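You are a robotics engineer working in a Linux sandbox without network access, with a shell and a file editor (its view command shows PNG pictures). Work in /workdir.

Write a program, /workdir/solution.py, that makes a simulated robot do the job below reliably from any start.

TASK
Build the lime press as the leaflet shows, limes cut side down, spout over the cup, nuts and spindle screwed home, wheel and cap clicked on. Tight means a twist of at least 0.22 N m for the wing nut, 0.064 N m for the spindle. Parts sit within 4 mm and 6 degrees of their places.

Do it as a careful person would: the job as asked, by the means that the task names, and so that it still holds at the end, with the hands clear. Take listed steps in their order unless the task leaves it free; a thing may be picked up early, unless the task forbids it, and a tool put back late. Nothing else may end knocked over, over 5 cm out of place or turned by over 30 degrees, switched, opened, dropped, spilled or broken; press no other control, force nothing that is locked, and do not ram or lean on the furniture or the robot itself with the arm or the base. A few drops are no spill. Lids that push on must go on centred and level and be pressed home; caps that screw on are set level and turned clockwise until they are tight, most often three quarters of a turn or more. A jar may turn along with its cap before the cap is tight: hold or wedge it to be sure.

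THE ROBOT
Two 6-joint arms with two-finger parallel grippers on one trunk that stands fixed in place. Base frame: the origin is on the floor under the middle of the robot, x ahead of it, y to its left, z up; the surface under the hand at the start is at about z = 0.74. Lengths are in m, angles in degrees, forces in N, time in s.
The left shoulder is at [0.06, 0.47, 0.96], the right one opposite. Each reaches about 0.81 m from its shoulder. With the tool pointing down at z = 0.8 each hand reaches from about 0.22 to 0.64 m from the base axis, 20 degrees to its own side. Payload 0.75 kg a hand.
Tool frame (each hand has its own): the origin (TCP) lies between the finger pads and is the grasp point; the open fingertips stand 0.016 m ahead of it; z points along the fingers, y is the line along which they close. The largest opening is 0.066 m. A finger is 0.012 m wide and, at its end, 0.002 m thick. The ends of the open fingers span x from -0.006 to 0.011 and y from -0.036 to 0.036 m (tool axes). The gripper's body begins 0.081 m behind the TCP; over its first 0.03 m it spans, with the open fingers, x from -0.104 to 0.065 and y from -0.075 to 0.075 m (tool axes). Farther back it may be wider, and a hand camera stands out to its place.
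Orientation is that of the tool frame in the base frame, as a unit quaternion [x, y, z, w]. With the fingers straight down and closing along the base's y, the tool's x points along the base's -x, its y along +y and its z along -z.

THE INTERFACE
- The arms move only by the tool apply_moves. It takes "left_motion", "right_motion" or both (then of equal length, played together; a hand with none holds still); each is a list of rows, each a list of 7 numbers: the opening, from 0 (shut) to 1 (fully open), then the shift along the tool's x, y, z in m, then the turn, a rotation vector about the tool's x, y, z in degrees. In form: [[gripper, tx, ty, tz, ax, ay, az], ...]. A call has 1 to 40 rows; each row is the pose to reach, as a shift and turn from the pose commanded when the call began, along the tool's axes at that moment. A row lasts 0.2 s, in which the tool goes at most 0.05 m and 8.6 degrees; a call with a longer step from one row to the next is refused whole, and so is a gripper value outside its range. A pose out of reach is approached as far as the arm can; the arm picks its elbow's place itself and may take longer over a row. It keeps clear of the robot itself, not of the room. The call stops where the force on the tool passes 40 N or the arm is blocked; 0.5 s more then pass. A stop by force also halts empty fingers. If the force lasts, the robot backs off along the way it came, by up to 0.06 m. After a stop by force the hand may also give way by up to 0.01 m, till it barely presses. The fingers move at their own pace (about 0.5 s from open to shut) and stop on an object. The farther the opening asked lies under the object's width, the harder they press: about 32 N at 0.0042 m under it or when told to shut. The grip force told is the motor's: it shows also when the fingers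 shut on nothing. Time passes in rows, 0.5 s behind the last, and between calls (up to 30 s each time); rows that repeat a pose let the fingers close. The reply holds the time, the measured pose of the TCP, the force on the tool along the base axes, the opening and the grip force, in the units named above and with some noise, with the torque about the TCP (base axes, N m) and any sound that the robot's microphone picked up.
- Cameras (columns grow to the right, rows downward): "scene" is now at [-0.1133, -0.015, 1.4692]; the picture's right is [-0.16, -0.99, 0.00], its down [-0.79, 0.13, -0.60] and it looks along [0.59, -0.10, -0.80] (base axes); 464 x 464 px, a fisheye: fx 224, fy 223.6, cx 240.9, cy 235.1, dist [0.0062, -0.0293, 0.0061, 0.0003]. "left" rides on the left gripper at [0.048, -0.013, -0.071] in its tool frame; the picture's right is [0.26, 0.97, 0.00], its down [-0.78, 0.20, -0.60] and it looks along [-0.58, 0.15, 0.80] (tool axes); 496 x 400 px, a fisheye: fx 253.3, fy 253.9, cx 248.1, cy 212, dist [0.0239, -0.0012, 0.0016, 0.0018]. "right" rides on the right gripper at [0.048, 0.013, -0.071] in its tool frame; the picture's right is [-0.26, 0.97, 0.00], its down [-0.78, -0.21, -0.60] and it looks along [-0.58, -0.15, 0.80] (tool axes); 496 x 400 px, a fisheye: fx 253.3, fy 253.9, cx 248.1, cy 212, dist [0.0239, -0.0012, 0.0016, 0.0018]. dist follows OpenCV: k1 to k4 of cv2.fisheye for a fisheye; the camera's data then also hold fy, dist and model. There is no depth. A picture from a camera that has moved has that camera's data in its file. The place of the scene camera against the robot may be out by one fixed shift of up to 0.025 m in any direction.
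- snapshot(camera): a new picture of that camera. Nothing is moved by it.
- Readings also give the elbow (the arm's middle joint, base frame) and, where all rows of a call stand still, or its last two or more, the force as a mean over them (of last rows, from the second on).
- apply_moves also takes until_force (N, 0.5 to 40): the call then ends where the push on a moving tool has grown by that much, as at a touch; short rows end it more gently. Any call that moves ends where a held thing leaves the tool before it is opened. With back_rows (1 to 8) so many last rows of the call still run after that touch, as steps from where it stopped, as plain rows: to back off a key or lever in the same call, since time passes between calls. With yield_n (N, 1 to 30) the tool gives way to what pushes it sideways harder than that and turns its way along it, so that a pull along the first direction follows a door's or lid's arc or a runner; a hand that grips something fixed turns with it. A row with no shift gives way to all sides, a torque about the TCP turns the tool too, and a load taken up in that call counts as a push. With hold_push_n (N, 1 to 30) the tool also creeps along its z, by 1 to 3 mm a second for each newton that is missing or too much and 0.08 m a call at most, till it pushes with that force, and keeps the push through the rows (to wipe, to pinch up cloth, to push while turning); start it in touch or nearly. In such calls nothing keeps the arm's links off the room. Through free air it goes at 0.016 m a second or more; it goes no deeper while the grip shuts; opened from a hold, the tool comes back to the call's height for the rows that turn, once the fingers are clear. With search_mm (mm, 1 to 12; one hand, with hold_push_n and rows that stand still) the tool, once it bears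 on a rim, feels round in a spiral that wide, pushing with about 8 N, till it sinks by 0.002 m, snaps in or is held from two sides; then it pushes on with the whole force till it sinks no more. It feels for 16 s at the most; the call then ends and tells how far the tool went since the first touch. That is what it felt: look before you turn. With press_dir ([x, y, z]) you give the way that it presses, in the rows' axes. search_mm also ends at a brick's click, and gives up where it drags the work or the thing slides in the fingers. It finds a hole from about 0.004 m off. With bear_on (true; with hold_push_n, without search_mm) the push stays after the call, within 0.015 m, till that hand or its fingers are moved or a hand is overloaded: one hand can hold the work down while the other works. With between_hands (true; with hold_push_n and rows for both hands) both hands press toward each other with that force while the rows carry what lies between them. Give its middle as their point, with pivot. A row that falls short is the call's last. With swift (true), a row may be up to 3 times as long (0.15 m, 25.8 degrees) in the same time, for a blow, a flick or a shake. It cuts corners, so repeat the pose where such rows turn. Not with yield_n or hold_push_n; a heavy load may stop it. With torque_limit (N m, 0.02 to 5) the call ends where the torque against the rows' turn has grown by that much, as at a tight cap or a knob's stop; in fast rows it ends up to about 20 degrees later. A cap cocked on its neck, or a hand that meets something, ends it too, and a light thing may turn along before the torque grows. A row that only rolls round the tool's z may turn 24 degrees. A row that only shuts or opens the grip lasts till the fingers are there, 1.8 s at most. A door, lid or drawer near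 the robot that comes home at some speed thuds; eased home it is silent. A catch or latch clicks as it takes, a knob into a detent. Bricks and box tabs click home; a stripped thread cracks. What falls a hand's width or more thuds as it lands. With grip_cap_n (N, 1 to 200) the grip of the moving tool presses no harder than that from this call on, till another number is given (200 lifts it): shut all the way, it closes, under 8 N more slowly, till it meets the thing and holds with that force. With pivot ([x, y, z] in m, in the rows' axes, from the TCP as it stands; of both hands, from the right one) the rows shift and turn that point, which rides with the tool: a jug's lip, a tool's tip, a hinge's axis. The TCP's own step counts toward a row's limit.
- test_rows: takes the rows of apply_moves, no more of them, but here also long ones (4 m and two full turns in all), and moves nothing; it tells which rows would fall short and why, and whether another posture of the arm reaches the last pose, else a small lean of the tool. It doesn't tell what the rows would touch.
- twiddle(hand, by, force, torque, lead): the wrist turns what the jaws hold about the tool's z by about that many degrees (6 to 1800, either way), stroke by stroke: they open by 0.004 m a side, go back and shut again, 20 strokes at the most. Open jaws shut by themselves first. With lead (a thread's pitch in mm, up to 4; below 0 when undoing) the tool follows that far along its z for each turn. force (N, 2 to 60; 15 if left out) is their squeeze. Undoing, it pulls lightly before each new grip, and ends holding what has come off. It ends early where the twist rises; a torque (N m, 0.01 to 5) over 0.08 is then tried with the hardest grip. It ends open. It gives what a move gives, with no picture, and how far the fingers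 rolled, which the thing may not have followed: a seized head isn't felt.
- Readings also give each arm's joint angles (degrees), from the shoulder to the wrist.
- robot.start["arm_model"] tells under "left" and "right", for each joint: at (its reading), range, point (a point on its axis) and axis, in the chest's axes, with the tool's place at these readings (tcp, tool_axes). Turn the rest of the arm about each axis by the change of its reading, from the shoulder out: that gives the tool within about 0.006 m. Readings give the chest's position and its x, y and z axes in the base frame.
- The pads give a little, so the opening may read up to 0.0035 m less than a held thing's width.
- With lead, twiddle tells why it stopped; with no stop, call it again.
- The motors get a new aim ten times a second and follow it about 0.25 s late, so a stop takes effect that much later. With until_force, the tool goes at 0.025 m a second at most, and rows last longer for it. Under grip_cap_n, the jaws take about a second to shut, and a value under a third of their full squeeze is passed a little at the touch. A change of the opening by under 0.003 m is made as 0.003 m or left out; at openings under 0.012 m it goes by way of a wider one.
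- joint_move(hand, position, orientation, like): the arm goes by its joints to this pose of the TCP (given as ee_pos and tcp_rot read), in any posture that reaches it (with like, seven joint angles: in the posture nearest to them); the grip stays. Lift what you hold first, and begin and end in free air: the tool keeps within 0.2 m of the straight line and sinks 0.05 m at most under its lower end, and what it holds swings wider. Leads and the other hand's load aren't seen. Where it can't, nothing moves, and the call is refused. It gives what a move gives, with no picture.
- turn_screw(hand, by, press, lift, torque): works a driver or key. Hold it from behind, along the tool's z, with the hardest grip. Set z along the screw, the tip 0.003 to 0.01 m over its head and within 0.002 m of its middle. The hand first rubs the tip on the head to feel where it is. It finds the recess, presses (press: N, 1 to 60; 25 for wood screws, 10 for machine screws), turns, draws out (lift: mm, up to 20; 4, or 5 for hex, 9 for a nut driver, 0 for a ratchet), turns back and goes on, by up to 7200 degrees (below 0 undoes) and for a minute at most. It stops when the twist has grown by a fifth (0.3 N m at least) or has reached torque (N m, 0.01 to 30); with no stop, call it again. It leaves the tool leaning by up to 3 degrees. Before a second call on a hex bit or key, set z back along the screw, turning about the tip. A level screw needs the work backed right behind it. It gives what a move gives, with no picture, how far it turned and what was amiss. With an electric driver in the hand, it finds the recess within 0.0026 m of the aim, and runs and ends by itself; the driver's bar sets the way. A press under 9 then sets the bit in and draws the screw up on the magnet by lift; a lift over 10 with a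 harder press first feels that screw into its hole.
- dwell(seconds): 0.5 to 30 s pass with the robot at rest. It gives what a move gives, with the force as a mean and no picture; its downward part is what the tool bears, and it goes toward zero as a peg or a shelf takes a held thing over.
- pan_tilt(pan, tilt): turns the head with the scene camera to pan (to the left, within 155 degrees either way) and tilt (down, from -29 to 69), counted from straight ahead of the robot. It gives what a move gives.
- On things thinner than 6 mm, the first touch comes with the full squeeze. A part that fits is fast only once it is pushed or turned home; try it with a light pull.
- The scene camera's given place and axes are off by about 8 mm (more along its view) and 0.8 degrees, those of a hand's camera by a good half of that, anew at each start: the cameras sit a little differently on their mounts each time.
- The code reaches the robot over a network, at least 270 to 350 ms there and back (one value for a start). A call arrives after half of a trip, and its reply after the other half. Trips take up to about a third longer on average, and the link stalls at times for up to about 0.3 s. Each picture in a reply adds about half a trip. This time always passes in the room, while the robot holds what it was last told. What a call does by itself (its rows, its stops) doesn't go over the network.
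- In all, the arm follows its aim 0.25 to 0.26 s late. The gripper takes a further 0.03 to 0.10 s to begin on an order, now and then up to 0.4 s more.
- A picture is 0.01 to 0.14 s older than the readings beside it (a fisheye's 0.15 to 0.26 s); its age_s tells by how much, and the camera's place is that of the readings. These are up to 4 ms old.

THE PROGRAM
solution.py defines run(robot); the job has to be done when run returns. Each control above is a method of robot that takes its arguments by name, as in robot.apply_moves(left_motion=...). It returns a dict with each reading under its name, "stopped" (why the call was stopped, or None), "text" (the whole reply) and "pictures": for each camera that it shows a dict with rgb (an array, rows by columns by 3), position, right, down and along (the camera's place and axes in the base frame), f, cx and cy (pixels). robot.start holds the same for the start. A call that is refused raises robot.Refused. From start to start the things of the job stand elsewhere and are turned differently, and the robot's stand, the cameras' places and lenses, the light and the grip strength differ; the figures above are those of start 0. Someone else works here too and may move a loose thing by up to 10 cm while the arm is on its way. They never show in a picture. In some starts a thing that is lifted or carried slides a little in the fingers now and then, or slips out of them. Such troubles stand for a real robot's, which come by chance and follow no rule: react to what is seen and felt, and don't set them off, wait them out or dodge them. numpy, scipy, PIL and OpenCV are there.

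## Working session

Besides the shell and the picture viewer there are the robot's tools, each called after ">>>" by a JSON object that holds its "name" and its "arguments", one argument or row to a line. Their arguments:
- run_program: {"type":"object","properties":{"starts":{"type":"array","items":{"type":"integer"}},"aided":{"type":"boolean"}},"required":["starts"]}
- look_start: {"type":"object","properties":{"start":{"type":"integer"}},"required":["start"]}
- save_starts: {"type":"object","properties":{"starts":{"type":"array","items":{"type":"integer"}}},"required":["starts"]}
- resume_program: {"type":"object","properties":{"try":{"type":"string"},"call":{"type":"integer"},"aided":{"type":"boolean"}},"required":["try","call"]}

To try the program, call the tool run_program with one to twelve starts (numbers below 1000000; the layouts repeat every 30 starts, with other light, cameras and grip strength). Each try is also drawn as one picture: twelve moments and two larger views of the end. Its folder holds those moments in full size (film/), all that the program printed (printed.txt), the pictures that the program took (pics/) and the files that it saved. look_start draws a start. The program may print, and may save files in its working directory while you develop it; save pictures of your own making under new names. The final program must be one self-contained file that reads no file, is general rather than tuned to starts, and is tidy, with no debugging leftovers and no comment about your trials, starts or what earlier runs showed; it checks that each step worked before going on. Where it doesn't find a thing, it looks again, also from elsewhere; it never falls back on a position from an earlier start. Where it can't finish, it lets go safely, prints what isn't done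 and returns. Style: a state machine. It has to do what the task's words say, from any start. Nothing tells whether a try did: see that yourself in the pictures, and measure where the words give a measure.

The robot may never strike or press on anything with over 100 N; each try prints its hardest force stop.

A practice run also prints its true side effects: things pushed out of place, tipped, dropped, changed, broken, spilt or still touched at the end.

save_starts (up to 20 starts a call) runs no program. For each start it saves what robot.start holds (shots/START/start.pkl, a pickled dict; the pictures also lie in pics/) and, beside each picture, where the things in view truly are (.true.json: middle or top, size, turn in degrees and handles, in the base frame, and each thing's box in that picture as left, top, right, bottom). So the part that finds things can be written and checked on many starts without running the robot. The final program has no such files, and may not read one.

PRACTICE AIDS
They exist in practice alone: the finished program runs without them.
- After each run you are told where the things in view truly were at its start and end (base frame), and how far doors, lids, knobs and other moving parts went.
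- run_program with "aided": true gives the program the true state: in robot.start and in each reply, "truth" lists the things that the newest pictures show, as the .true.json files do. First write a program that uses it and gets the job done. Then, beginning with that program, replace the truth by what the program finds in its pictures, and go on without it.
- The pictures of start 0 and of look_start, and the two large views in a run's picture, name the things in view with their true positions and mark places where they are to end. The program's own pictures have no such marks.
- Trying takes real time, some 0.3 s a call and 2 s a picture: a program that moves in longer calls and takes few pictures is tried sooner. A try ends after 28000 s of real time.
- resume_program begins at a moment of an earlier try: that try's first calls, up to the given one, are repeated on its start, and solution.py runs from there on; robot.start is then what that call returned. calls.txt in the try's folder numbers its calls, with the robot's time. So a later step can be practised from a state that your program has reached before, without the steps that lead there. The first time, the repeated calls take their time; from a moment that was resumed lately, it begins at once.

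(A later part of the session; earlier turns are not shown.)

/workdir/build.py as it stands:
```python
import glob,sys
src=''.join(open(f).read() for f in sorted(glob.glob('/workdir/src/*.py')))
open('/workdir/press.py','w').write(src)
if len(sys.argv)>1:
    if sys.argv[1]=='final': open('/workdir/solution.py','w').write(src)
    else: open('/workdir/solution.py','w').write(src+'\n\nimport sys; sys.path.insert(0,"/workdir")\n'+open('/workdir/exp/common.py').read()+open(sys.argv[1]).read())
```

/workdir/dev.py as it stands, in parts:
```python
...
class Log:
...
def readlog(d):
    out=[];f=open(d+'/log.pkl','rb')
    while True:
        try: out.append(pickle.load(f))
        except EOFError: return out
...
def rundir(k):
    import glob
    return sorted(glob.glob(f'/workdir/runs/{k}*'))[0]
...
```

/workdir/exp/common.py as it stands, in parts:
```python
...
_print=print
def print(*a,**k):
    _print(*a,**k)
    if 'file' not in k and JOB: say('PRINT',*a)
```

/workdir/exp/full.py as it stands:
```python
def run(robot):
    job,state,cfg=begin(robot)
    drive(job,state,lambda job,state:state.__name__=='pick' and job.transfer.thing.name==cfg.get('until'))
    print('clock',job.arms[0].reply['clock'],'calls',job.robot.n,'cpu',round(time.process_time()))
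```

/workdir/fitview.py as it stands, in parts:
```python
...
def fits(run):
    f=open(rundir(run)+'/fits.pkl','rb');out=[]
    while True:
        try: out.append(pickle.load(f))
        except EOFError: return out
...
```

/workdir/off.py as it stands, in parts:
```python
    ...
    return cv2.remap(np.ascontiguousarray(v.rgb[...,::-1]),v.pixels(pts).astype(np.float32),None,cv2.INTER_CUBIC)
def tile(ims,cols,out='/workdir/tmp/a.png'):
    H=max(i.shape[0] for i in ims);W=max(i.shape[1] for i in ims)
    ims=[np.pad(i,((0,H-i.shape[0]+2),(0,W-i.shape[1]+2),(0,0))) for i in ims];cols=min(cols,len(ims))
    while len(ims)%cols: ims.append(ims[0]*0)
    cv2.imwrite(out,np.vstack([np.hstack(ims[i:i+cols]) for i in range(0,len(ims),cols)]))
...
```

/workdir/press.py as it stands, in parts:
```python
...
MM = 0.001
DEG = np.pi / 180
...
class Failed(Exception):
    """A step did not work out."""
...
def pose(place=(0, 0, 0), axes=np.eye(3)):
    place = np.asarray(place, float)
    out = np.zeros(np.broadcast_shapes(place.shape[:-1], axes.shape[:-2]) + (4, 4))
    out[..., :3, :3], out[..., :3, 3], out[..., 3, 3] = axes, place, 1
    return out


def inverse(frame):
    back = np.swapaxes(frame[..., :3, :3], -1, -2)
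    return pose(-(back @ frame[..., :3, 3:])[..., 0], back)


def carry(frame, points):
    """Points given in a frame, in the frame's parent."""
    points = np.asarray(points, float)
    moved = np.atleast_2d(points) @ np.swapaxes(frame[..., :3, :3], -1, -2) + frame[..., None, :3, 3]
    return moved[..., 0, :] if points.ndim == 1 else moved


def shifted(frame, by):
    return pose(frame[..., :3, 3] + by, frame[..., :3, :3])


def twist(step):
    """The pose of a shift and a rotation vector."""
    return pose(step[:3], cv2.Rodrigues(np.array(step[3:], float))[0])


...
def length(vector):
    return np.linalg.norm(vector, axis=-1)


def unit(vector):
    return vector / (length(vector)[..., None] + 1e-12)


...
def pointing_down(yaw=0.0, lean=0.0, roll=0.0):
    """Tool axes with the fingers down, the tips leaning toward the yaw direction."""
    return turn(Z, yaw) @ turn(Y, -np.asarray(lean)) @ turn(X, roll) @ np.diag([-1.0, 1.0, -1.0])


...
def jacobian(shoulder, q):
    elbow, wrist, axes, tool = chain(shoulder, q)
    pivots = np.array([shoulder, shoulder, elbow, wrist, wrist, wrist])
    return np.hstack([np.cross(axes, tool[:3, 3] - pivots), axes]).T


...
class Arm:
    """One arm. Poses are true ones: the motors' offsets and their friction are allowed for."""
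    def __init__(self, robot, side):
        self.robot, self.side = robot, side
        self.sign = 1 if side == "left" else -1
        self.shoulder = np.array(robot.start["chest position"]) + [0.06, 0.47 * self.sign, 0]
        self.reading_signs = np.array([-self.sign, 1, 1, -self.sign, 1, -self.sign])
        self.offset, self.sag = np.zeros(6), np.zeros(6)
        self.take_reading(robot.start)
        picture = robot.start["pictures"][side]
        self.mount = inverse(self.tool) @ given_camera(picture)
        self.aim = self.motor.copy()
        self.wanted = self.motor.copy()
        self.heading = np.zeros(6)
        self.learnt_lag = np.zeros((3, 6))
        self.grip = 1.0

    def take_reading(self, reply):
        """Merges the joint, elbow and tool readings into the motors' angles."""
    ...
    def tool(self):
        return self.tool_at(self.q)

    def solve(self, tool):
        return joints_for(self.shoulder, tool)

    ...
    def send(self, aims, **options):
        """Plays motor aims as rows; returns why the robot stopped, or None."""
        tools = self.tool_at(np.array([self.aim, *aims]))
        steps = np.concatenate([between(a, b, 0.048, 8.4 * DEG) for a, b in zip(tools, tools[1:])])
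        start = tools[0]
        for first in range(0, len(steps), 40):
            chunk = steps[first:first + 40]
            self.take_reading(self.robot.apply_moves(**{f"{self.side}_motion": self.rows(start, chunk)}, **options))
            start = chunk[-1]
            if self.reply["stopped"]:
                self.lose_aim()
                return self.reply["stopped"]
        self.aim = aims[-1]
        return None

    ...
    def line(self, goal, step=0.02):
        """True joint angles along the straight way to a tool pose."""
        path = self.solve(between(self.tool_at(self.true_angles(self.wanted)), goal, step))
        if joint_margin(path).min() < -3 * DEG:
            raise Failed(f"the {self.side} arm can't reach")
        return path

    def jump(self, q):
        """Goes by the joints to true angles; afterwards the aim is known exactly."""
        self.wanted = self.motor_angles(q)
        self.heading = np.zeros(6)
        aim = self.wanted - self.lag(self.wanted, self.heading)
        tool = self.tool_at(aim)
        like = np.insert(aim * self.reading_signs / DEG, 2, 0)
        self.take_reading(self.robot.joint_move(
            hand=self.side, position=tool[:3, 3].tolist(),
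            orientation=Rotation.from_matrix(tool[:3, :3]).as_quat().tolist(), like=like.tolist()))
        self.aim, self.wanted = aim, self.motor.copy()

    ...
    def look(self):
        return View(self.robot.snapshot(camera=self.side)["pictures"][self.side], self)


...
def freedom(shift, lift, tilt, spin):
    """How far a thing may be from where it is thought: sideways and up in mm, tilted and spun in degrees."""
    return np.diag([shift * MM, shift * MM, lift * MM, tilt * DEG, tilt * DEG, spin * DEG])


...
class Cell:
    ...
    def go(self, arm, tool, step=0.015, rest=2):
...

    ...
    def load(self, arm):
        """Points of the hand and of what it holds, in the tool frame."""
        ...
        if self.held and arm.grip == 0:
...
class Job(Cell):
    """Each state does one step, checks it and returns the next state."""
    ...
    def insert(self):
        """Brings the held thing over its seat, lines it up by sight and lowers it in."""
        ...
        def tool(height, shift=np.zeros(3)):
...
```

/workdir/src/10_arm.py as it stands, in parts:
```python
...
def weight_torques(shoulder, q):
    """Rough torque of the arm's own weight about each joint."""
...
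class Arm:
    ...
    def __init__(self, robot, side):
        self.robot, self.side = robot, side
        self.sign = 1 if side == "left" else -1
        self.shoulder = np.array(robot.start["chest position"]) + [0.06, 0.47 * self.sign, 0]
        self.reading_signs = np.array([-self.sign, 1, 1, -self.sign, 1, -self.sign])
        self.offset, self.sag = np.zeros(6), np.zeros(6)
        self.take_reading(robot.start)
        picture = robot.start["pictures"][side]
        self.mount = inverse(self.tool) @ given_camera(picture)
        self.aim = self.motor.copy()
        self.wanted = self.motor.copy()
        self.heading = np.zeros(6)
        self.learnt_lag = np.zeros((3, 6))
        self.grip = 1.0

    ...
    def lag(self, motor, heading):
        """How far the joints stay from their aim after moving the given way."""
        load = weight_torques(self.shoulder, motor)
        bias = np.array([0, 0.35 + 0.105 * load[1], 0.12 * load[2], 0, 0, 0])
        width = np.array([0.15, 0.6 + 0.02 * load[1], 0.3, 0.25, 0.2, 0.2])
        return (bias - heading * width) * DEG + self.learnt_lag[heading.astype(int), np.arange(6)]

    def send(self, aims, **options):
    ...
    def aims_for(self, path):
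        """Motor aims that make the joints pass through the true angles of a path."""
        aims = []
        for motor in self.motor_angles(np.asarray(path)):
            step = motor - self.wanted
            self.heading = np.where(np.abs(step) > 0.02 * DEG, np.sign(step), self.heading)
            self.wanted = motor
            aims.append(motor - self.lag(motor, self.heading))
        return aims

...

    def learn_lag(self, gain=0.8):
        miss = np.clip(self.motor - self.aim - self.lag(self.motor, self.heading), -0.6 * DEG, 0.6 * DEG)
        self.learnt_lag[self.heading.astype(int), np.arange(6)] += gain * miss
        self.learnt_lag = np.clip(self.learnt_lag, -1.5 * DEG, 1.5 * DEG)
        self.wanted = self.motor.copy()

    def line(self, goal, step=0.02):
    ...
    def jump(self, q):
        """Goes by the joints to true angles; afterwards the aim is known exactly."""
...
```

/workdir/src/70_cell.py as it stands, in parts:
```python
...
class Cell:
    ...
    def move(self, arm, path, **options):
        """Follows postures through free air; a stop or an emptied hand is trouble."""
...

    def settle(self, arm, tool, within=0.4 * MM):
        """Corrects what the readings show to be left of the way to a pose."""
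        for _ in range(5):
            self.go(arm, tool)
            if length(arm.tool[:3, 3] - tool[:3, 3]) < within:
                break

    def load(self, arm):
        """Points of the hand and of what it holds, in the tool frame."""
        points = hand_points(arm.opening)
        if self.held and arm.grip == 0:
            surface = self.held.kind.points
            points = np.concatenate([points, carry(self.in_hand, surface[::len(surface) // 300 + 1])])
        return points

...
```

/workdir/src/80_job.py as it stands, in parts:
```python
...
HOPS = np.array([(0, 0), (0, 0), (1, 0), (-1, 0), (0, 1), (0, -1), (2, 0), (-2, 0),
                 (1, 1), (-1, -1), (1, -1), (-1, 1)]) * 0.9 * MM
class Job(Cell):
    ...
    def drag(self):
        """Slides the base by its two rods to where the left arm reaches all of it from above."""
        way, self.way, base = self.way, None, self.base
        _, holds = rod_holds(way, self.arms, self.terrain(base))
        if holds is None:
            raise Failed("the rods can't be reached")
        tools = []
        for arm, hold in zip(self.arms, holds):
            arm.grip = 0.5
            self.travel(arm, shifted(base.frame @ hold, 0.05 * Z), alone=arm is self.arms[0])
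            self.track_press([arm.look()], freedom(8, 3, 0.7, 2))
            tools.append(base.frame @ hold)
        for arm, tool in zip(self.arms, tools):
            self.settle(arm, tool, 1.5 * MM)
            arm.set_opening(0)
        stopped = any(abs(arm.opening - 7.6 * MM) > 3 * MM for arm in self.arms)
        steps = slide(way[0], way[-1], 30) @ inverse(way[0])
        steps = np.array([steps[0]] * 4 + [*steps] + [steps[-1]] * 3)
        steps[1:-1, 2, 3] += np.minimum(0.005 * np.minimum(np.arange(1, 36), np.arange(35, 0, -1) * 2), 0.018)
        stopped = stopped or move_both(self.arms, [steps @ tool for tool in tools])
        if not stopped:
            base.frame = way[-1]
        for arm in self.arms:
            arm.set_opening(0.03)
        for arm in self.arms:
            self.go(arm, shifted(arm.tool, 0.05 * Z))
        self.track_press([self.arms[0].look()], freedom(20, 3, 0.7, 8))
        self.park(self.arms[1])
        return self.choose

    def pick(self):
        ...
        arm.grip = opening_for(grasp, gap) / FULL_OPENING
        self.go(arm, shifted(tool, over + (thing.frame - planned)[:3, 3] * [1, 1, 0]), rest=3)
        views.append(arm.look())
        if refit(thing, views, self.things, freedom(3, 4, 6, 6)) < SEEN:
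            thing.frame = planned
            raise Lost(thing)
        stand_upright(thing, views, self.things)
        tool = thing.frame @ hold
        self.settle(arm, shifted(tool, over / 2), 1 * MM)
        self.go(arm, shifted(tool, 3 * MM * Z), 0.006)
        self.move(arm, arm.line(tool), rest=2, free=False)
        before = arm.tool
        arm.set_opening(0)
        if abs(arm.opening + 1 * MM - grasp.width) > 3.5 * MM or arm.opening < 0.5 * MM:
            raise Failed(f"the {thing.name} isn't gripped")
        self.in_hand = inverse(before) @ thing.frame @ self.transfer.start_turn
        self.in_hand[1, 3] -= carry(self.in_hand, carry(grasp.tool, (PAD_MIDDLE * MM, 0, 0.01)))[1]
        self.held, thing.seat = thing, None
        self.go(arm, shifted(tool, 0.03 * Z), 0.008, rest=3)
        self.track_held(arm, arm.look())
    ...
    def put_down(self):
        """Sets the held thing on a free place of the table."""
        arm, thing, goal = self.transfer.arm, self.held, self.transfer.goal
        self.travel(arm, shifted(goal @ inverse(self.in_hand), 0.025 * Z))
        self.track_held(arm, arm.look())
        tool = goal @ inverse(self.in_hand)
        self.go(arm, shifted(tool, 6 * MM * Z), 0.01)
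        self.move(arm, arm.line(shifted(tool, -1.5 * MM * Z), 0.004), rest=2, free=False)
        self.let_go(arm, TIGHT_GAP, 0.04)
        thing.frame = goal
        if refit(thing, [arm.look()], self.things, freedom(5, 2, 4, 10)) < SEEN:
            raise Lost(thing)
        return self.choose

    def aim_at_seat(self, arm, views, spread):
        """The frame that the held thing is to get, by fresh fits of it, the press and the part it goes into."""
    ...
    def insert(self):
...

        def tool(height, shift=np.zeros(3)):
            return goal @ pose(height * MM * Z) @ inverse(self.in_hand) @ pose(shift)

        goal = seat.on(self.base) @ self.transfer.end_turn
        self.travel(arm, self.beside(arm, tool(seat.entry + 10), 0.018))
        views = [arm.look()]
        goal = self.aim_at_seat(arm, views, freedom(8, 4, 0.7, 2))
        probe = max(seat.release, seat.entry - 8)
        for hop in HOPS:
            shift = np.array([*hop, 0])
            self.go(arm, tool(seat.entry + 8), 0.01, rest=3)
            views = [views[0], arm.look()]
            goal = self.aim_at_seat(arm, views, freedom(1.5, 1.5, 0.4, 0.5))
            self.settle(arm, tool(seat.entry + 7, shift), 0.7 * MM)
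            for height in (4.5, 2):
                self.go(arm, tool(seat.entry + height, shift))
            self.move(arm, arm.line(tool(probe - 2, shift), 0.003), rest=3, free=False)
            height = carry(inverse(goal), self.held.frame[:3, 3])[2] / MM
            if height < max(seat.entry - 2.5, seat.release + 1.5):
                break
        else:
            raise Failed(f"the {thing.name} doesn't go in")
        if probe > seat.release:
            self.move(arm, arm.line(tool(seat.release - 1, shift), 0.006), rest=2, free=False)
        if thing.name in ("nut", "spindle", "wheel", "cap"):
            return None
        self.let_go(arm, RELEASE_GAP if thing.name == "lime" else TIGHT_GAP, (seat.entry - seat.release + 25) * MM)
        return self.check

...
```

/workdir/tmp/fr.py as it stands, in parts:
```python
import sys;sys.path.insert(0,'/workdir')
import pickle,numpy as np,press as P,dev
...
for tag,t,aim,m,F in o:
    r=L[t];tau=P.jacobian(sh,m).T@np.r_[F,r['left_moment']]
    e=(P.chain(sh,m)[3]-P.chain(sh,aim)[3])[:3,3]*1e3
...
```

```bash
cd /workdir && cat > tmp/fr3.py <<'E'
import sys;sys.path.insert(0,'/workdir')
import pickle,numpy as np,press as P,dev,cv2
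np.set_printoptions(precision=2,suppress=True,linewidth=220)
L=dev.readlog('runs/018_start0')
class R: start=L[0][3]
a=P.Arm(R,'left');rows=[]
for n,name,kw,r in L[1:]:
    a.take_reading(r)
    if name=='joint_move': T=P.pose(kw['position'],P.Rotation.from_quat(kw['orientation']).as_matrix())
    elif name=='apply_moves':
        w=np.array(kw['left_motion'][-1]);T=T@P.twist(np.r_[w[1:4],w[4:]*P.DEG])
    J=P.jacobian(a.shoulder,a.motor);aim=a.solve(T)
    t3=J[:3,:3].T@a.force;M=np.array(r['left_moment']);tw=J[3:,3:].T@M;full=J.T@np.r_[a.force,M]
    rows.append(np.r_[(a.motor-aim)/P.DEG,t3,tw,full,T[:3,3]*1e3,(a.tool[:3,3])*1e3,(a.motor)/P.DEG,aim/P.DEG])
rows=np.array(rows);np.save('tmp/fr3.npy',rows)
im=np.full((1500,1800,3),255,np.uint8)
def plot(k,ys,lab):
    y0=k*150+75;cv2.line(im,(0,y0),(1800,y0),(200,200,200));cv2.putText(im,lab,(2,y0-55),0,.5,(0,0,0))
    for y,c in zip(ys,((255,0,0),(0,0,255),(0,160,0))):
        pts=np.c_[np.arange(len(y))*10+20,y0-np.clip(y,-1.1,1.1)*68].astype(np.int32);cv2.polylines(im,[pts],False,c,1,cv2.LINE_AA)
        for p in pts: cv2.circle(im,tuple(p.tolist()),2,c,-1)
Q=rows[:,24:30]-rows[1,24:30];A=rows[:,30:36]-rows[1,30:36]
plot(0,[Q[:,1]/2,A[:,1]/2],'q2, aim');plot(1,[rows[:,1]/2-.4,rows[:,7]/3],'err2, tau2')
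plot(2,[Q[:,2]/1.5,A[:,2]/1.5],'q3, aim');plot(3,[rows[:,2]-.5,rows[:,8]/3],'err3, tau3')
plot(4,[Q[:,4]/1.5,A[:,4]/1.5],'q5, aim');plot(5,[rows[:,4],rows[:,10]*3],'err5, M5')
plot(6,[Q[:,0]*1.5,A[:,0]*1.5],'q1');plot(7,[rows[:,0]*2,rows[:,6]],'err1,tau1');plot(8,[Q[:,3],A[:,3],Q[:,5]],'q4, q6');plot(9,[rows[:,3],rows[:,9]*5],'err4 M4')
cv2.imwrite('tmp/a.png',im)
E
python3 tmp/fr3.py
```

```text
(no output)
```

View /workdir/tmp/a.png

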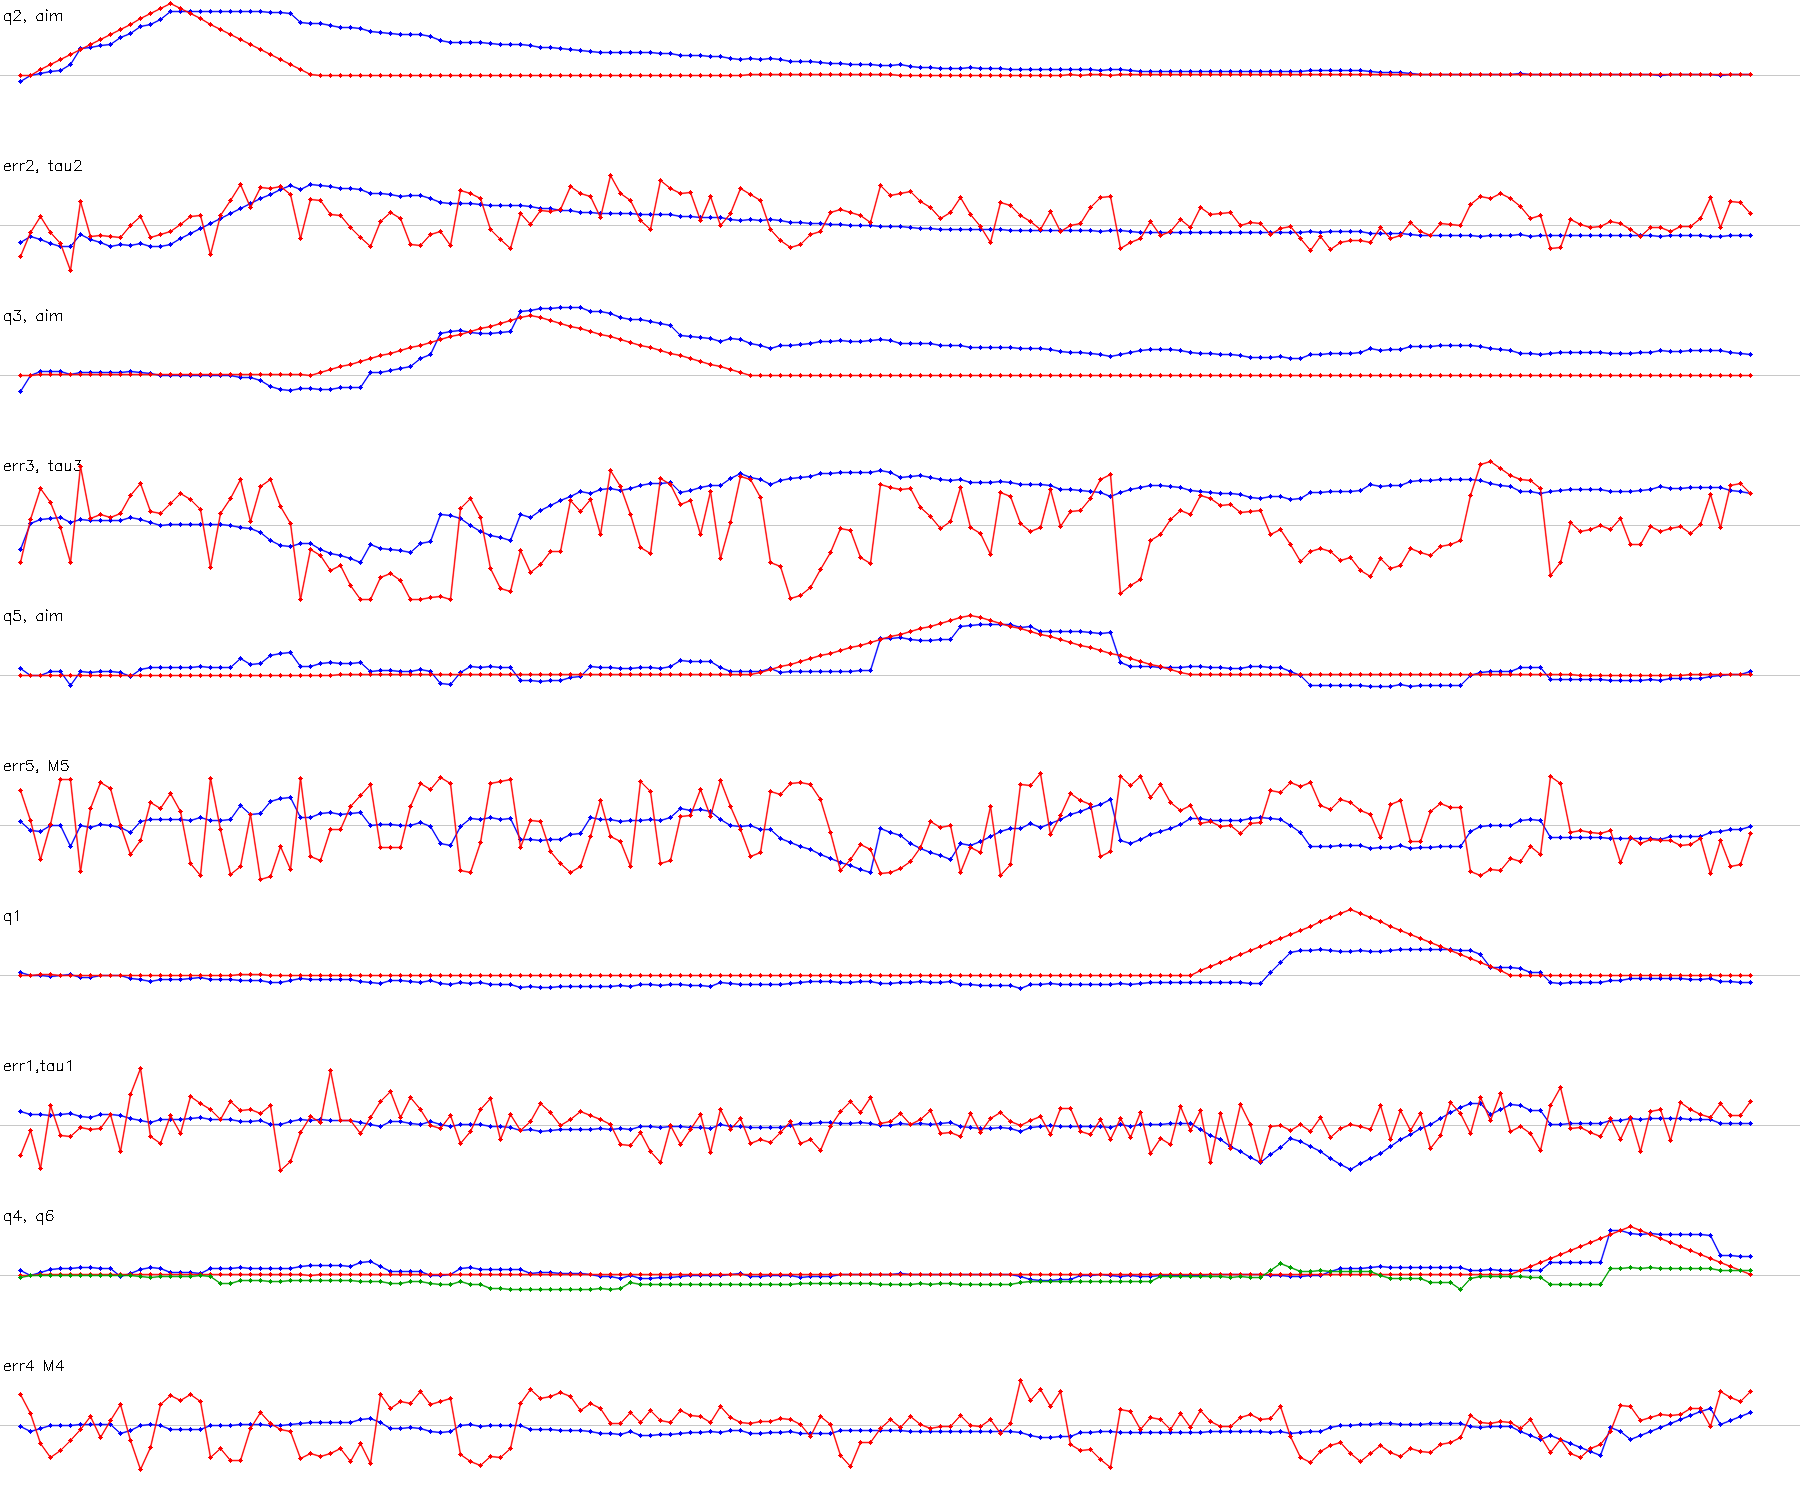

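```bash
cd /workdir
python3 - <<'E'
s=open('src/10_arm.py').read()
s=s.replace("""        load = weight_torques(self.shoulder, motor)
        bias = np.array([0, 0.35 + 0.105 * load[1], 0.12 * load[2], 0, 0, 0])
        width = np.array([0.15, 0.6 + 0.02 * load[1], 0.3, 0.25, 0.2, 0.2])
        return (bias - heading * width) * DEG + self.learnt_lag[heading.astype(int), np.arange(6)]
""","""        load = weight_torques(self.shoulder, motor)
        bias = np.array([0, 0.35 + 0.105 * load[1], 0.12 * load[2], 0.05, 0.12, 0]) * DEG
        width = np.array([0.15, 0.55 + 0.02 * load[1], 0.45, 0.2, 0.25, 0.15]) * DEG
        return bias + self.learnt_lag[0] - heading * (width + self.learnt_lag[1])
""")
s=s.replace("self.learnt_lag = np.zeros((3, 6))","self.learnt_lag = np.zeros((2, 6))")
s=s.replace("""            step = motor - self.wanted
            self.heading = np.where(np.abs(step) > 0.02 * DEG, np.sign(step), self.heading)
""","""            self.heading = np.clip(self.heading + (motor - self.wanted) / (0.05 * DEG), -1, 1)
""")
s=s.replace("""    def learn_lag(self, gain=0.8):
        miss = np.clip(self.motor - self.aim - self.lag(self.motor, self.heading), -0.6 * DEG, 0.6 * DEG)
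        self.learnt_lag[self.heading.astype(int), np.arange(6)] += gain * miss
        self.learnt_lag = np.clip(self.learnt_lag, -1.5 * DEG, 1.5 * DEG)
        self.wanted = self.motor.copy()
""","""    def learn_lag(self):
        miss = np.clip(self.motor - self.wanted, -0.6 * DEG, 0.6 * DEG)
        self.learnt_lag += [0.3 * miss, -0.05 * miss * self.heading]
        self.learnt_lag = np.clip(self.learnt_lag, [[-1.5 * DEG], [-0.15 * DEG]], [[1.5 * DEG], [0.4 * DEG]])
        self.wanted = self.motor.copy()
""")
open('src/10_arm.py','w').write(s)
E
cat > exp/prec.py <<'E'
def run(robot):
    global JOB
    JOB=Job(dev.Log(robot));a=JOB.arms[0];rng=np.random.default_rng(1);res=[]
    a.jump(a.solve(pose((.4,.2,1.03),pointing_down())))
    for k in range(14):
        T=pose((rng.uniform(.3,.47),rng.uniform(.1,.3),rng.uniform(.97,1.0)),pointing_down(rng.uniform(-90,30)*DEG))
        JOB.go(a,shifted(T,.04*Z+[.02,0.01,0]),.03);e=[]
        def rec(h): e.append((a.tool[:3,3]-T[:3,3]-h*MM*Z)*1e3)
        JOB.go(a,shifted(T,12*MM*Z),.01);rec(12)
        if k%2:
            for h in (8,5,3,1.5,0): JOB.go(a,shifted(T,h*MM*Z),.002,rest=1);rec(h)
        else:
            for h in (4,4,4,4,0): JOB.go(a,shifted(T,h*MM*Z),.002,rest=1);rec(h)
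        r=unit(np.r_[T[:2,3]-a.shoulder[:2],0]);res.append(np.array(e)@np.array([r,np.cross(Z,r),Z]).T)
    res=np.array(res)
    for m in (1,0): _print('mean\n',res[m::2].mean(0).T,'\nrms\n',np.sqrt((res[m::2]**2).mean(0)).T)
    _print(np.round(a.learnt_lag/DEG,2).tolist())
E
python3 build.py exp/prec.py
```

```text
(no output)
```

>>> {"name": "run_program", "arguments": {
  "starts": [0]
}}

```text
start 0: the program ran to its end; ended at 174 s after 99 calls; force stops 0; side effects: none; picture: runs/019_start0/film.png
truly, at the start (base frame, m): screw press base middle [0.397, 0.083, 0.837], turned -88.0 degrees; juice cup middle [0.22, -0.076, 0.76], turned 32.0 degrees; pip strainer middle [0.262, 0.252, 0.751], turned -103.0 degrees; juice pan middle [0.433, 0.302, 0.754], turned -85.0 degrees; slotted press ring middle [0.464, 0.468, 0.765], turned 86.0 degrees; brass sieve middle [0.311, 0.543, 0.752], turned -69.0 degrees; lime half middle [0.226, 0.108, 0.753], turned 24.0 degrees; lime half middle [0.223, -0.21, 0.761], turned 65.0 degrees; lime half middle [0.446, -0.39, 0.753], turned 23.0 degrees; press plate middle [0.237, 0.391, 0.759], turned -97.0 degrees; crossbar middle [0.365, -0.211, 0.75], turned -90.0 degrees; brass sleeve middle [0.54, 0.011, 0.765], turned 100.0 degrees; washer middle [0.447, -0.22, 0.757], turned -90.0 degrees; brass sleeve middle [0.316, -0.175, 0.765], turned 30.0 degrees; washer middle [0.447, -0.26, 0.757], turned -90.0 degrees; wing nut middle [0.369, -0.455, 0.748], turned -150.0 degrees
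truly, at the end (base frame, m): screw press base middle [0.397, 0.083, 0.837], turned -88.0 degrees; juice cup middle [0.22, -0.076, 0.76], turned 32.0 degrees; pip strainer middle [0.262, 0.252, 0.751], turned -103.0 degrees; juice pan middle [0.433, 0.302, 0.754], turned -85.0 degrees; slotted press ring middle [0.464, 0.468, 0.765], turned 86.0 degrees; brass sieve middle [0.311, 0.543, 0.752], turned -69.0 degrees; lime half middle [0.226, 0.108, 0.753], turned 24.0 degrees; lime half middle [0.223, -0.21, 0.761], turned 65.0 degrees; lime half middle [0.446, -0.39, 0.753], turned 23.0 degrees; press plate middle [0.237, 0.391, 0.759], turned -97.0 degrees; crossbar middle [0.365, -0.211, 0.75], turned -90.0 degrees; brass sleeve middle [0.54, 0.011, 0.765], turned 100.0 degrees; washer middle [0.447, -0.22, 0.757], turned -90.0 degrees; brass sleeve middle [0.316, -0.175, 0.765], turned 30.0 degrees; washer middle [0.447, -0.26, 0.757], turned -90.0 degrees; wing nut middle [0.369, -0.455, 0.748], turned -150.0 degrees
mean
 [[-0.4 -0.3 -0.1  0.  -0.1  0.1]
 [ 0.4 -0.2  0.2  0.1  0.1  0.1]
 [ 0.5 -0.5 -0.2 -0.  -0.5  0.2]] 
rms
 [[1.1 0.6 0.4 0.5 0.4 0.4]
 [0.7 0.5 0.6 0.5 0.4 0.4]
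 [1.2 0.8 1.2 1.3 0.6 0.7]]
mean
 [[ 0.3 -0.2 -0.1 -0.2  0.  -0.1]
 [-0.  -0.6  0.1  0.4  0.3 -0.3]
 [ 0.4 -0.5 -0.3 -0.1 -0.1 -0.4]] 
rms
 [[0.7 0.6 0.7 0.5 0.6 0.6]
 [0.9 1.1 0.6 0.5 0.5 0.4]
 [1.5 1.  0.8 0.7 0.7 1. ]]
[[0.03, -0.06, 0.32, -0.0, -0.16, 0.11], [-0.01, 0.02, -0.0, -0.13, -0.14, -0.02]]
```

```bash
cd /workdir && python3 - <<'E'
s=open('src/70_cell.py').read()
i=s.index("    def settle(self");j=s.index("    def load(self")
s=s[:i]+'''    def ease(self, arm, tool, heights, within=0.5 * MM):
        """Comes down through heights (mm) over a pose in small steps, each of which corrects the one before."""
        for height in heights:
            self.go(arm, shifted(tool, height * MM * Z), 0.002, rest=1)
        for _ in range(4):
            if length((arm.tool - tool)[:2, 3]) < within:
                break
            self.go(arm, shifted(tool, heights[-1] * MM * Z), 0.002, rest=1)

    def touch(self, arm, tool, step=0.002, rest=2):
        """Moves toward a pose that something may be in the way of."""
        self.move(arm, arm.line(tool, step), rest=rest, free=False)

'''+s[j:]
open('src/70_cell.py','w').write(s)
s=open('src/80_job.py').read()
s=s.replace("""            self.settle(arm, tool, 1.5 * MM)
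""","""            self.ease(arm, tool, (8, 0), 1.5 * MM)
""")
s=s.replace("""        self.settle(arm, shifted(tool, over / 2), 1 * MM)
        self.go(arm, shifted(tool, 3 * MM * Z), 0.006)
        self.move(arm, arm.line(tool), rest=2, free=False)
""","""        self.ease(arm, tool, over[2] / MM - np.array([3, 6]), 1 * MM)
        self.ease(arm, tool, (5, 2.5), 1 * MM)
        self.touch(arm, tool)
""")
s=s.replace("""        self.go(arm, shifted(tool, 6 * MM * Z), 0.01)
        self.move(arm, arm.line(shifted(tool, -1.5 * MM * Z), 0.004), rest=2, free=False)
""","""        self.go(arm, shifted(tool, 8 * MM * Z), 0.006)
        self.ease(arm, tool, [4], 1.5 * MM)
        self.touch(arm, shifted(tool, -1.5 * MM * Z))
""")
i=s.index("        probe = max(seat.release");j=s.index("        if thing.name in (\"nut\"")
s=s[:i]+'''        probe = max(seat.release, seat.entry - 5)
        for hop in HOPS:
            shift = np.array([*hop, 0])
            self.go(arm, tool(seat.entry + 9), 0.008, rest=3)
            views = [views[0], arm.look()]
            goal = self.aim_at_seat(arm, views, freedom(1.5, 1.5, 0.4, 0.5))
            self.ease(arm, tool(seat.entry, shift), (6, 4, 2))
            self.touch(arm, tool(probe - 1, shift))
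            if carry(inverse(goal), thing.frame[:3, 3])[2] / MM < (seat.entry + probe) / 2:
                break
        else:
            raise Failed(f"the {thing.name} doesn't go in")
        if probe > seat.release:
            self.touch(arm, tool(seat.release - 1, shift), 0.004)
'''+s[j:]
open('src/80_job.py','w').write(s)
E
cat > tr.py <<'E'
"""python3 tr.py RUN [lo hi] : trace summary or a range of calls"""
import sys,dev
L=open(dev.rundir(sys.argv[1])+'/trace.txt').read().split('\n')
if len(sys.argv)>2:
    lo,hi=int(sys.argv[2]),int(sys.argv[3]) if len(sys.argv)>3 else 1e9;n=0
    for l in L:
        if l[:1].isdigit(): n=int(l.split()[0])
        if lo<=n<=hi and l: print(' '.join(l.split())[:200])
else:
    out=''
    for l in L:
        w=l.split()
        if not w: continue
        if not l[:1].isdigit(): out+='\n'+l
        elif w[2]=='STATE':
            if w[3]=='pick': out+=f'\n{w[0]} '+' '.join(w[4:])
            elif w[3]!='choose': out+=f' |{w[0]} {w[3]}'
        elif w[2] in('CHECK','PRINT','NOTE') or 'missing' in l: out+=' '+' '.join(w[2:])
        elif 'TOUCH' in l: out+='.'
        if "['" in l and 'missing' not in l: out+=' '+l[l.index("['"):][:70]
    print(out)
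E
echo '{"until":"nut"}' > tmp/cfg.json; python3 build.py exp/full.py
```

```text
(no output)
```

>>> {"name": "run_program", "arguments": {
  "starts": [0]
}}

```text
start 0: the program ran to its end; ended at 339 s after 151 calls; force stops 0; side effects: sp pan is still touched; picture: runs/020_start0/film.png
truly, at the start (base frame, m): screw press base middle [0.397, 0.083, 0.837], turned -88.0 degrees; juice cup middle [0.22, -0.076, 0.76], turned 32.0 degrees; pip strainer middle [0.262, 0.252, 0.751], turned -103.0 degrees; juice pan middle [0.433, 0.302, 0.754], turned -85.0 degrees; slotted press ring middle [0.464, 0.468, 0.765], turned 86.0 degrees; brass sieve middle [0.311, 0.543, 0.752], turned -69.0 degrees; lime half middle [0.226, 0.108, 0.753], turned 24.0 degrees; lime half middle [0.223, -0.21, 0.761], turned 65.0 degrees; lime half middle [0.446, -0.39, 0.753], turned 23.0 degrees; press plate middle [0.237, 0.391, 0.759], turned -97.0 degrees; crossbar middle [0.365, -0.211, 0.75], turned -90.0 degrees; brass sleeve middle [0.54, 0.011, 0.765], turned 100.0 degrees; washer middle [0.447, -0.22, 0.757], turned -90.0 degrees; brass sleeve middle [0.316, -0.175, 0.765], turned 30.0 degrees; washer middle [0.447, -0.26, 0.757], turned -90.0 degrees; wing nut middle [0.369, -0.455, 0.748], turned -150.0 degrees
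truly, at the end (base frame, m): screw press base middle [0.426, 0.213, 0.837], turned -123.0 degrees; juice cup middle [0.368, 0.251, 0.774], turned -6.0 degrees; pip strainer middle [0.369, 0.252, 0.794], turned -91.0 degrees; juice pan middle [0.448, 0.199, 0.829], turned -125.0 degrees; slotted press ring middle [0.464, 0.468, 0.765], turned 86.0 degrees; brass sieve middle [0.311, 0.543, 0.752], turned -69.0 degrees; lime half middle [0.226, 0.108, 0.753], turned 24.0 degrees; lime half middle [0.223, -0.21, 0.761], turned 65.0 degrees; lime half middle [0.446, -0.39, 0.753], turned 23.0 degrees; press plate middle [0.237, 0.391, 0.759], turned -97.0 degrees; crossbar middle [0.365, -0.211, 0.75], turned -90.0 degrees; washer middle [0.447, -0.22, 0.757], turned -90.0 degrees; brass sleeve middle [0.316, -0.175, 0.765], turned 30.0 degrees; wing nut middle [0.369, -0.455, 0.748], turned -150.0 degrees; wing nut middle [0.503, -0.251, 0.756], turned -127.0 degrees; spindle middle [0.646, -0.313, 0.753], turned -89.0 degrees
insert: the base isn't where it should be
clock 338.3 calls 151 cpu 95
```

```bash
cd /workdir; python3 tr.py 020
```

```text
 |0 survey |38 locate [('spindle', 0.3)] missing []
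38 left pan stage w2 lean0. |50 put_down. |58 drag
75 left cup seat w50 lean0. |88 insert. |98 check CHECK cup [ 0.5 -0. 0.5] [-0.2 -0.7 0. ] True
102 left strainer seat w55 lean0. |116 insert.. |129 check CHECK strainer [ 0.8 1.3 -0.7] [-0.4 -1.2 -0. ] True
133 left pan seat w2 lean0. |147 insert PRINT insert: the base isn't where it should be PRINT clock 338.3 calls 151 cpu 95
```

```bash
cd /workdir && python3 tr.py 020 102 151; python3 fitview.py 020 132,147,149,151,143,130
```

```text
102 247s fit base [100, 102] 0.55 [ 0.2 0.3 -0. ] [ 0.1 -0. 0.1] 0.1s
102 247s fit cup [100, 102] 0.52 [-0.2 0. -0.5] [ 0.2 -0.7 -0. ] 0.1s
102 247s CHECK cup [ 0.5 -0. 0.5] [-0.2 -0.7 0. ] True
102 247s STATE choose
102 247s STATE pick left strainer seat w55 lean0
103 252s l 7 [288.5 273.3 803.8] err [-1.6 0.2 1.2] [ 0.1 -0.3 0.4] F [ 0.5 -0.9 3.3] op66.0
104 252s fit strainer [104] 0.49 [ 0.4 0.1 -2.3] [ 1. -1.4 -0. ] 0.1s
105 254s l 3 [267.2 252. 788.8] err [ 0.4 1. -1.4] [-0.1 -0. -0.1] F [ 2.3 -1.3 3.7] op66.0
106 254s fit strainer [104, 106] 0.46 [-0.2 -0.3 0.3] [-0. -0.7 -0. ] 0.1s
107 256s l 2 [266.9 252.6 787.9] err [ 0.9 -1.1 -2.8] [ 0. -0.4 0. ] F [ 3.3 -3.8 -3.1] op66.0
108 258s l 3 [266.9 252.6 784.9] err [-0.1 -0.9 0.3] [ 0.1 -0.5 0. ] F [-3.2 3.3 3.5] op66.0
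109 260s l 5 [266.9 252.6 774.9] err [-1.7 0.9 0.3] [-0.1 -0.2 -0.1] F [-1.9 2.3 2.2] op66.0
110 261s l 2 [266.9 252.6 772.4] err [ 1.8 -0.6 0.4] [-0.1 -0. -0.1] F [ 2.3 -1.9 3.3] op66.0
111 262s l 1 [266.9 252.6 772.4] err [ 1. -0.7 0.2] [-0.1 0. -0.1] F [-4.1 3.9 1.3] op66.0
112 264s l 1 [266.9 252.6 772.4] err [ 0.4 -0.8 -0. ] [-0.1 0. -0.1] F [-4.6 4.6 1.8] op66.0
113 265s l 2 TOUCH [266.9 252.6 769.9] err [-0.8 -0.7 -0.9] [0.3 0. 0.1] F [-3. 2.5 3. ] op66.0
114 267s l open 0.0 -> 54.7 sq32 moved [-1.5 0.3 -0. ]
115 269s l 4 [266.9 252.6 799.9] err [-1.9 0.9 -2. ] [-0.1 -0.3 -0.3] F [-0.6 1.2 -5.9] op54.7
116 269s fit HELD strainer [116] 0.44 [ 0.5 -0.3 0. ] [-0.2 1. -0. ] 0.1s
116 269s STATE insert left strainer seat w55 lean0
117 274s l 10 [389.7 277.7 852.3] err [-0.4 1.5 0. ] [0.2 0.1 0.2] F [-6. 3.5 -1.1] op54.7
118 274s fit HELD strainer [118] 0.43 [-0. 0. -0.] [-0.1 -0.2 0. ] 0.1s
118 274s fit base [118] 0.56 [ 0.4 -0.1 0.4] [0. 0.1 0. ] 0.0s
118 274s fit cup [118] 0.51 [-0. 0.1 -0.1] [ 0.1 0.1 -0. ] 0.0s
119 276s l 5 [373.6 252.5 833. ] err [0. 1. 2.2] [ 0.2 -0. 0.4] F [ 2.1 -0.5 2.7] op54.7
120 276s fit HELD strainer [120] 0.43 [ 0.1 -0.1 -0.2] [ 0.1 0.2 -0. ] 0.1s
120 276s fit base [118, 120] 0.51 [-0.3 0.2 -0.2] [0.1 0.1 0. ] 0.1s
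120 276s fit cup [118, 120] 0.50 [ 0.2 -0.2 -0.1] [-0.1 -0. 0. ] 0.1s
121 278s l 1 [373.9 252.5 830.2] err [0.5 0.3 0.8] [0.2 0.1 0.4] F [1.2 0. 3.1] op54.7
122 280s l 1 [373.9 252.5 828.2] err [ 0.6 -0.6 0.7] [ 0.1 0.2 -0.2] F [0.2 0. 2.1] op54.7
123 281s l 1 [373.9 252.5 826.2] err [ 1.1 -0.3 0. ] [ 0. 0.4 -0.1] F [0.3 0.5 2.5] op54.7
124 282s l 1 [373.9 252.5 826.2] err [ 0.4 -0.3 0.1] [0. 0.2 0.3] F [ 2.5 -0.5 0.3] op54.7
125 283s l 1 [373.9 252.5 826.2] err [-0.2 -0.1 0.6] [-0.1 -0.1 -0.1] F [ 5.1 -3.1 -0.8] op54.7
126 285s l 4 TOUCH [373.9 252.5 818.2] err [ 0.9 -0.5 0.5] [0.3 0.1 0.2] F [ 2.2 -1. 3.3] op54.7
127 287s l 2 TOUCH [373.9 252.5 812.2] err [ 0. -0.4 -0.7] [ 0.3 -0.1 0.1] F [0.5 0.2 7.1] op54.7
128 288s l open 62.0 -> 61.5 sq0 moved [0.1 0.3 0.5]
129 290s l 4 [373.8 252.4 848.4] err [-0.8 -0.4 -0.1] [ 0.1 -0.1 -0.3] F [-1.2 0.4 -5.8] op61.5
129 290s STATE check left strainer seat w55 lean0
130 292s l open 66.0 -> 65.6 sq0 moved [-0.3 0.1 -0.6]
132 295s l 5 [391. 276.7 854.1] err [-1. 0.1 -1.1] [ 0.1 -0.3 -0.1] F [-2.4 2.1 -0.1] op65.6
133 295s fit base [131, 133] 0.55 [-0.1 -0.1 -0.2] [-0.1 -0.1 -0.1] 0.1s
133 295s fit strainer [131, 133] 0.45 [-0.5 1.4 0.7] [ 0.4 -1.2 0. ] 0.1s
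133 295s CHECK strainer [ 0.8 1.3 -0.7] [-0.4 -1.2 -0. ] True
133 295s STATE choose
133 295s STATE pick left pan seat w2 lean0
134 309s l 21 [571.3 530.2 810.5] err [ 0. 1. -1.2] [-0.1 0. 0.1] F [2.2 0. 2.9] op65.6
135 309s fit pan [135] 0.33 [ 0. -0. -1.6] [-0.7 1.3 -0.5] 0.1s
136 311s l 3 [583.1 502.7 795.5] err [ 1.7 -1.7 0.6] [ 0.1 -0.2 0.2] F [-9.3 -0.3 2.5] op16.7
137 311s fit pan [135, 137] 0.34 [ 0.2 -0.2 2.8] [ 1.8 -1.2 1.7] 0.1s
138 314s l 4 [584.7 503.4 789.7] err [-1.1 -1. 0.9] [-0.1 0.1 0.2] F [-10.6 -1.6 2.6] op16.7
139 315s l 2 [584.7 503.4 786.7] err [ 1.1 -0.6 1.2] [ 0.2 0.3 -0.2] F [10.6 1.3 -2.4] op16.7
140 316s l 1 [584.7 503.4 786.7] err [0.6 0.8 0.8] [-0.2 0.1 -0. ] F [ 7.4 1.6 -2.3] op16.7
141 317s l 1 [584.7 503.4 786.7] err [-0.1 0.3 0.6] [-0.1 -0. 0.1] F [ 2.4 -0.1 -3.9] op16.7
142 320s l 8 [584.7 503.4 772.1] err [ 1.1 0.3 -0.8] [ 0. -0. 0.1] F [ 0. -0.3 2.9] op16.7
143 321s l 2 [584.7 503.4 769.6] err [ 0.3 -0.1 -0.8] [ 0.1 -0.1 -0.2] F [-10.5 -0.6 2.2] op16.7
144 323s l 2 TOUCH [584.7 503.4 767.1] err [-0.3 0.4 0. ] [-0.1 -0.1 0.3] F [-11.7 -1.6 2.4] op16.7
145 324s l open 0.0 -> 2.4 sq32 moved [-0.7 -0.3 -0.1]
146 327s l 4 [584.7 503.4 797.1] err [0.7 1.6 5.8] [-0.4 0.5 0.2] F [ 3.3 0.1 -8.5] op2.4
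147 327s fit HELD pan [147] 0.34 [-2.2 1.1 0.1] [-1.3 0.2 -1.3] 0.1s
147 327s STATE insert left pan seat w2 lean0
148 336s l 34 [506.2 182.5 867.9] err [-2. -0. -1.8] [0.2 0.1 0.3] F [ 2. -0.9 0.8] op2.4
149 336s fit HELD pan [149] 0.31 [ 0.1 -0.1 0.3] [ 2.6 -0.7 -1. ] 0.1s
149 336s fit base [149] 0.29 [-0.3 -1.7 -1.2] [-0. 0. 0.1] 0.0s
150 338s l 4 [532.5 173.7 853.9] err [ 0.9 -0.5 1.5] [ 0. -0.2 -0.2] F [-11.4 7.7 -1.6] op2.4
151 338s fit HELD pan [151] 0.31 [ 0.2 -0.2 0.3] [ 0.4 0.2 -0.2] 0.1s
151 338s fit base [149, 151] 0.00 [0. 0. 0.] [0. 0. 0.] 0.0s
151 338s PRINT insert: the base isn't where it should be
151 338s PRINT clock 338.3 calls 151 cpu 95Traceback (most recent call last):
  File "/workdir/fitview.py", line 20, in <module>
    v=view(run,next(r for r in fs[0]['views'] if r[0]==n));items=[(P.KINDS[f['name']],f['frame']) for f in last.values()]
                               ~~^^^
IndexError: list index out of range
```

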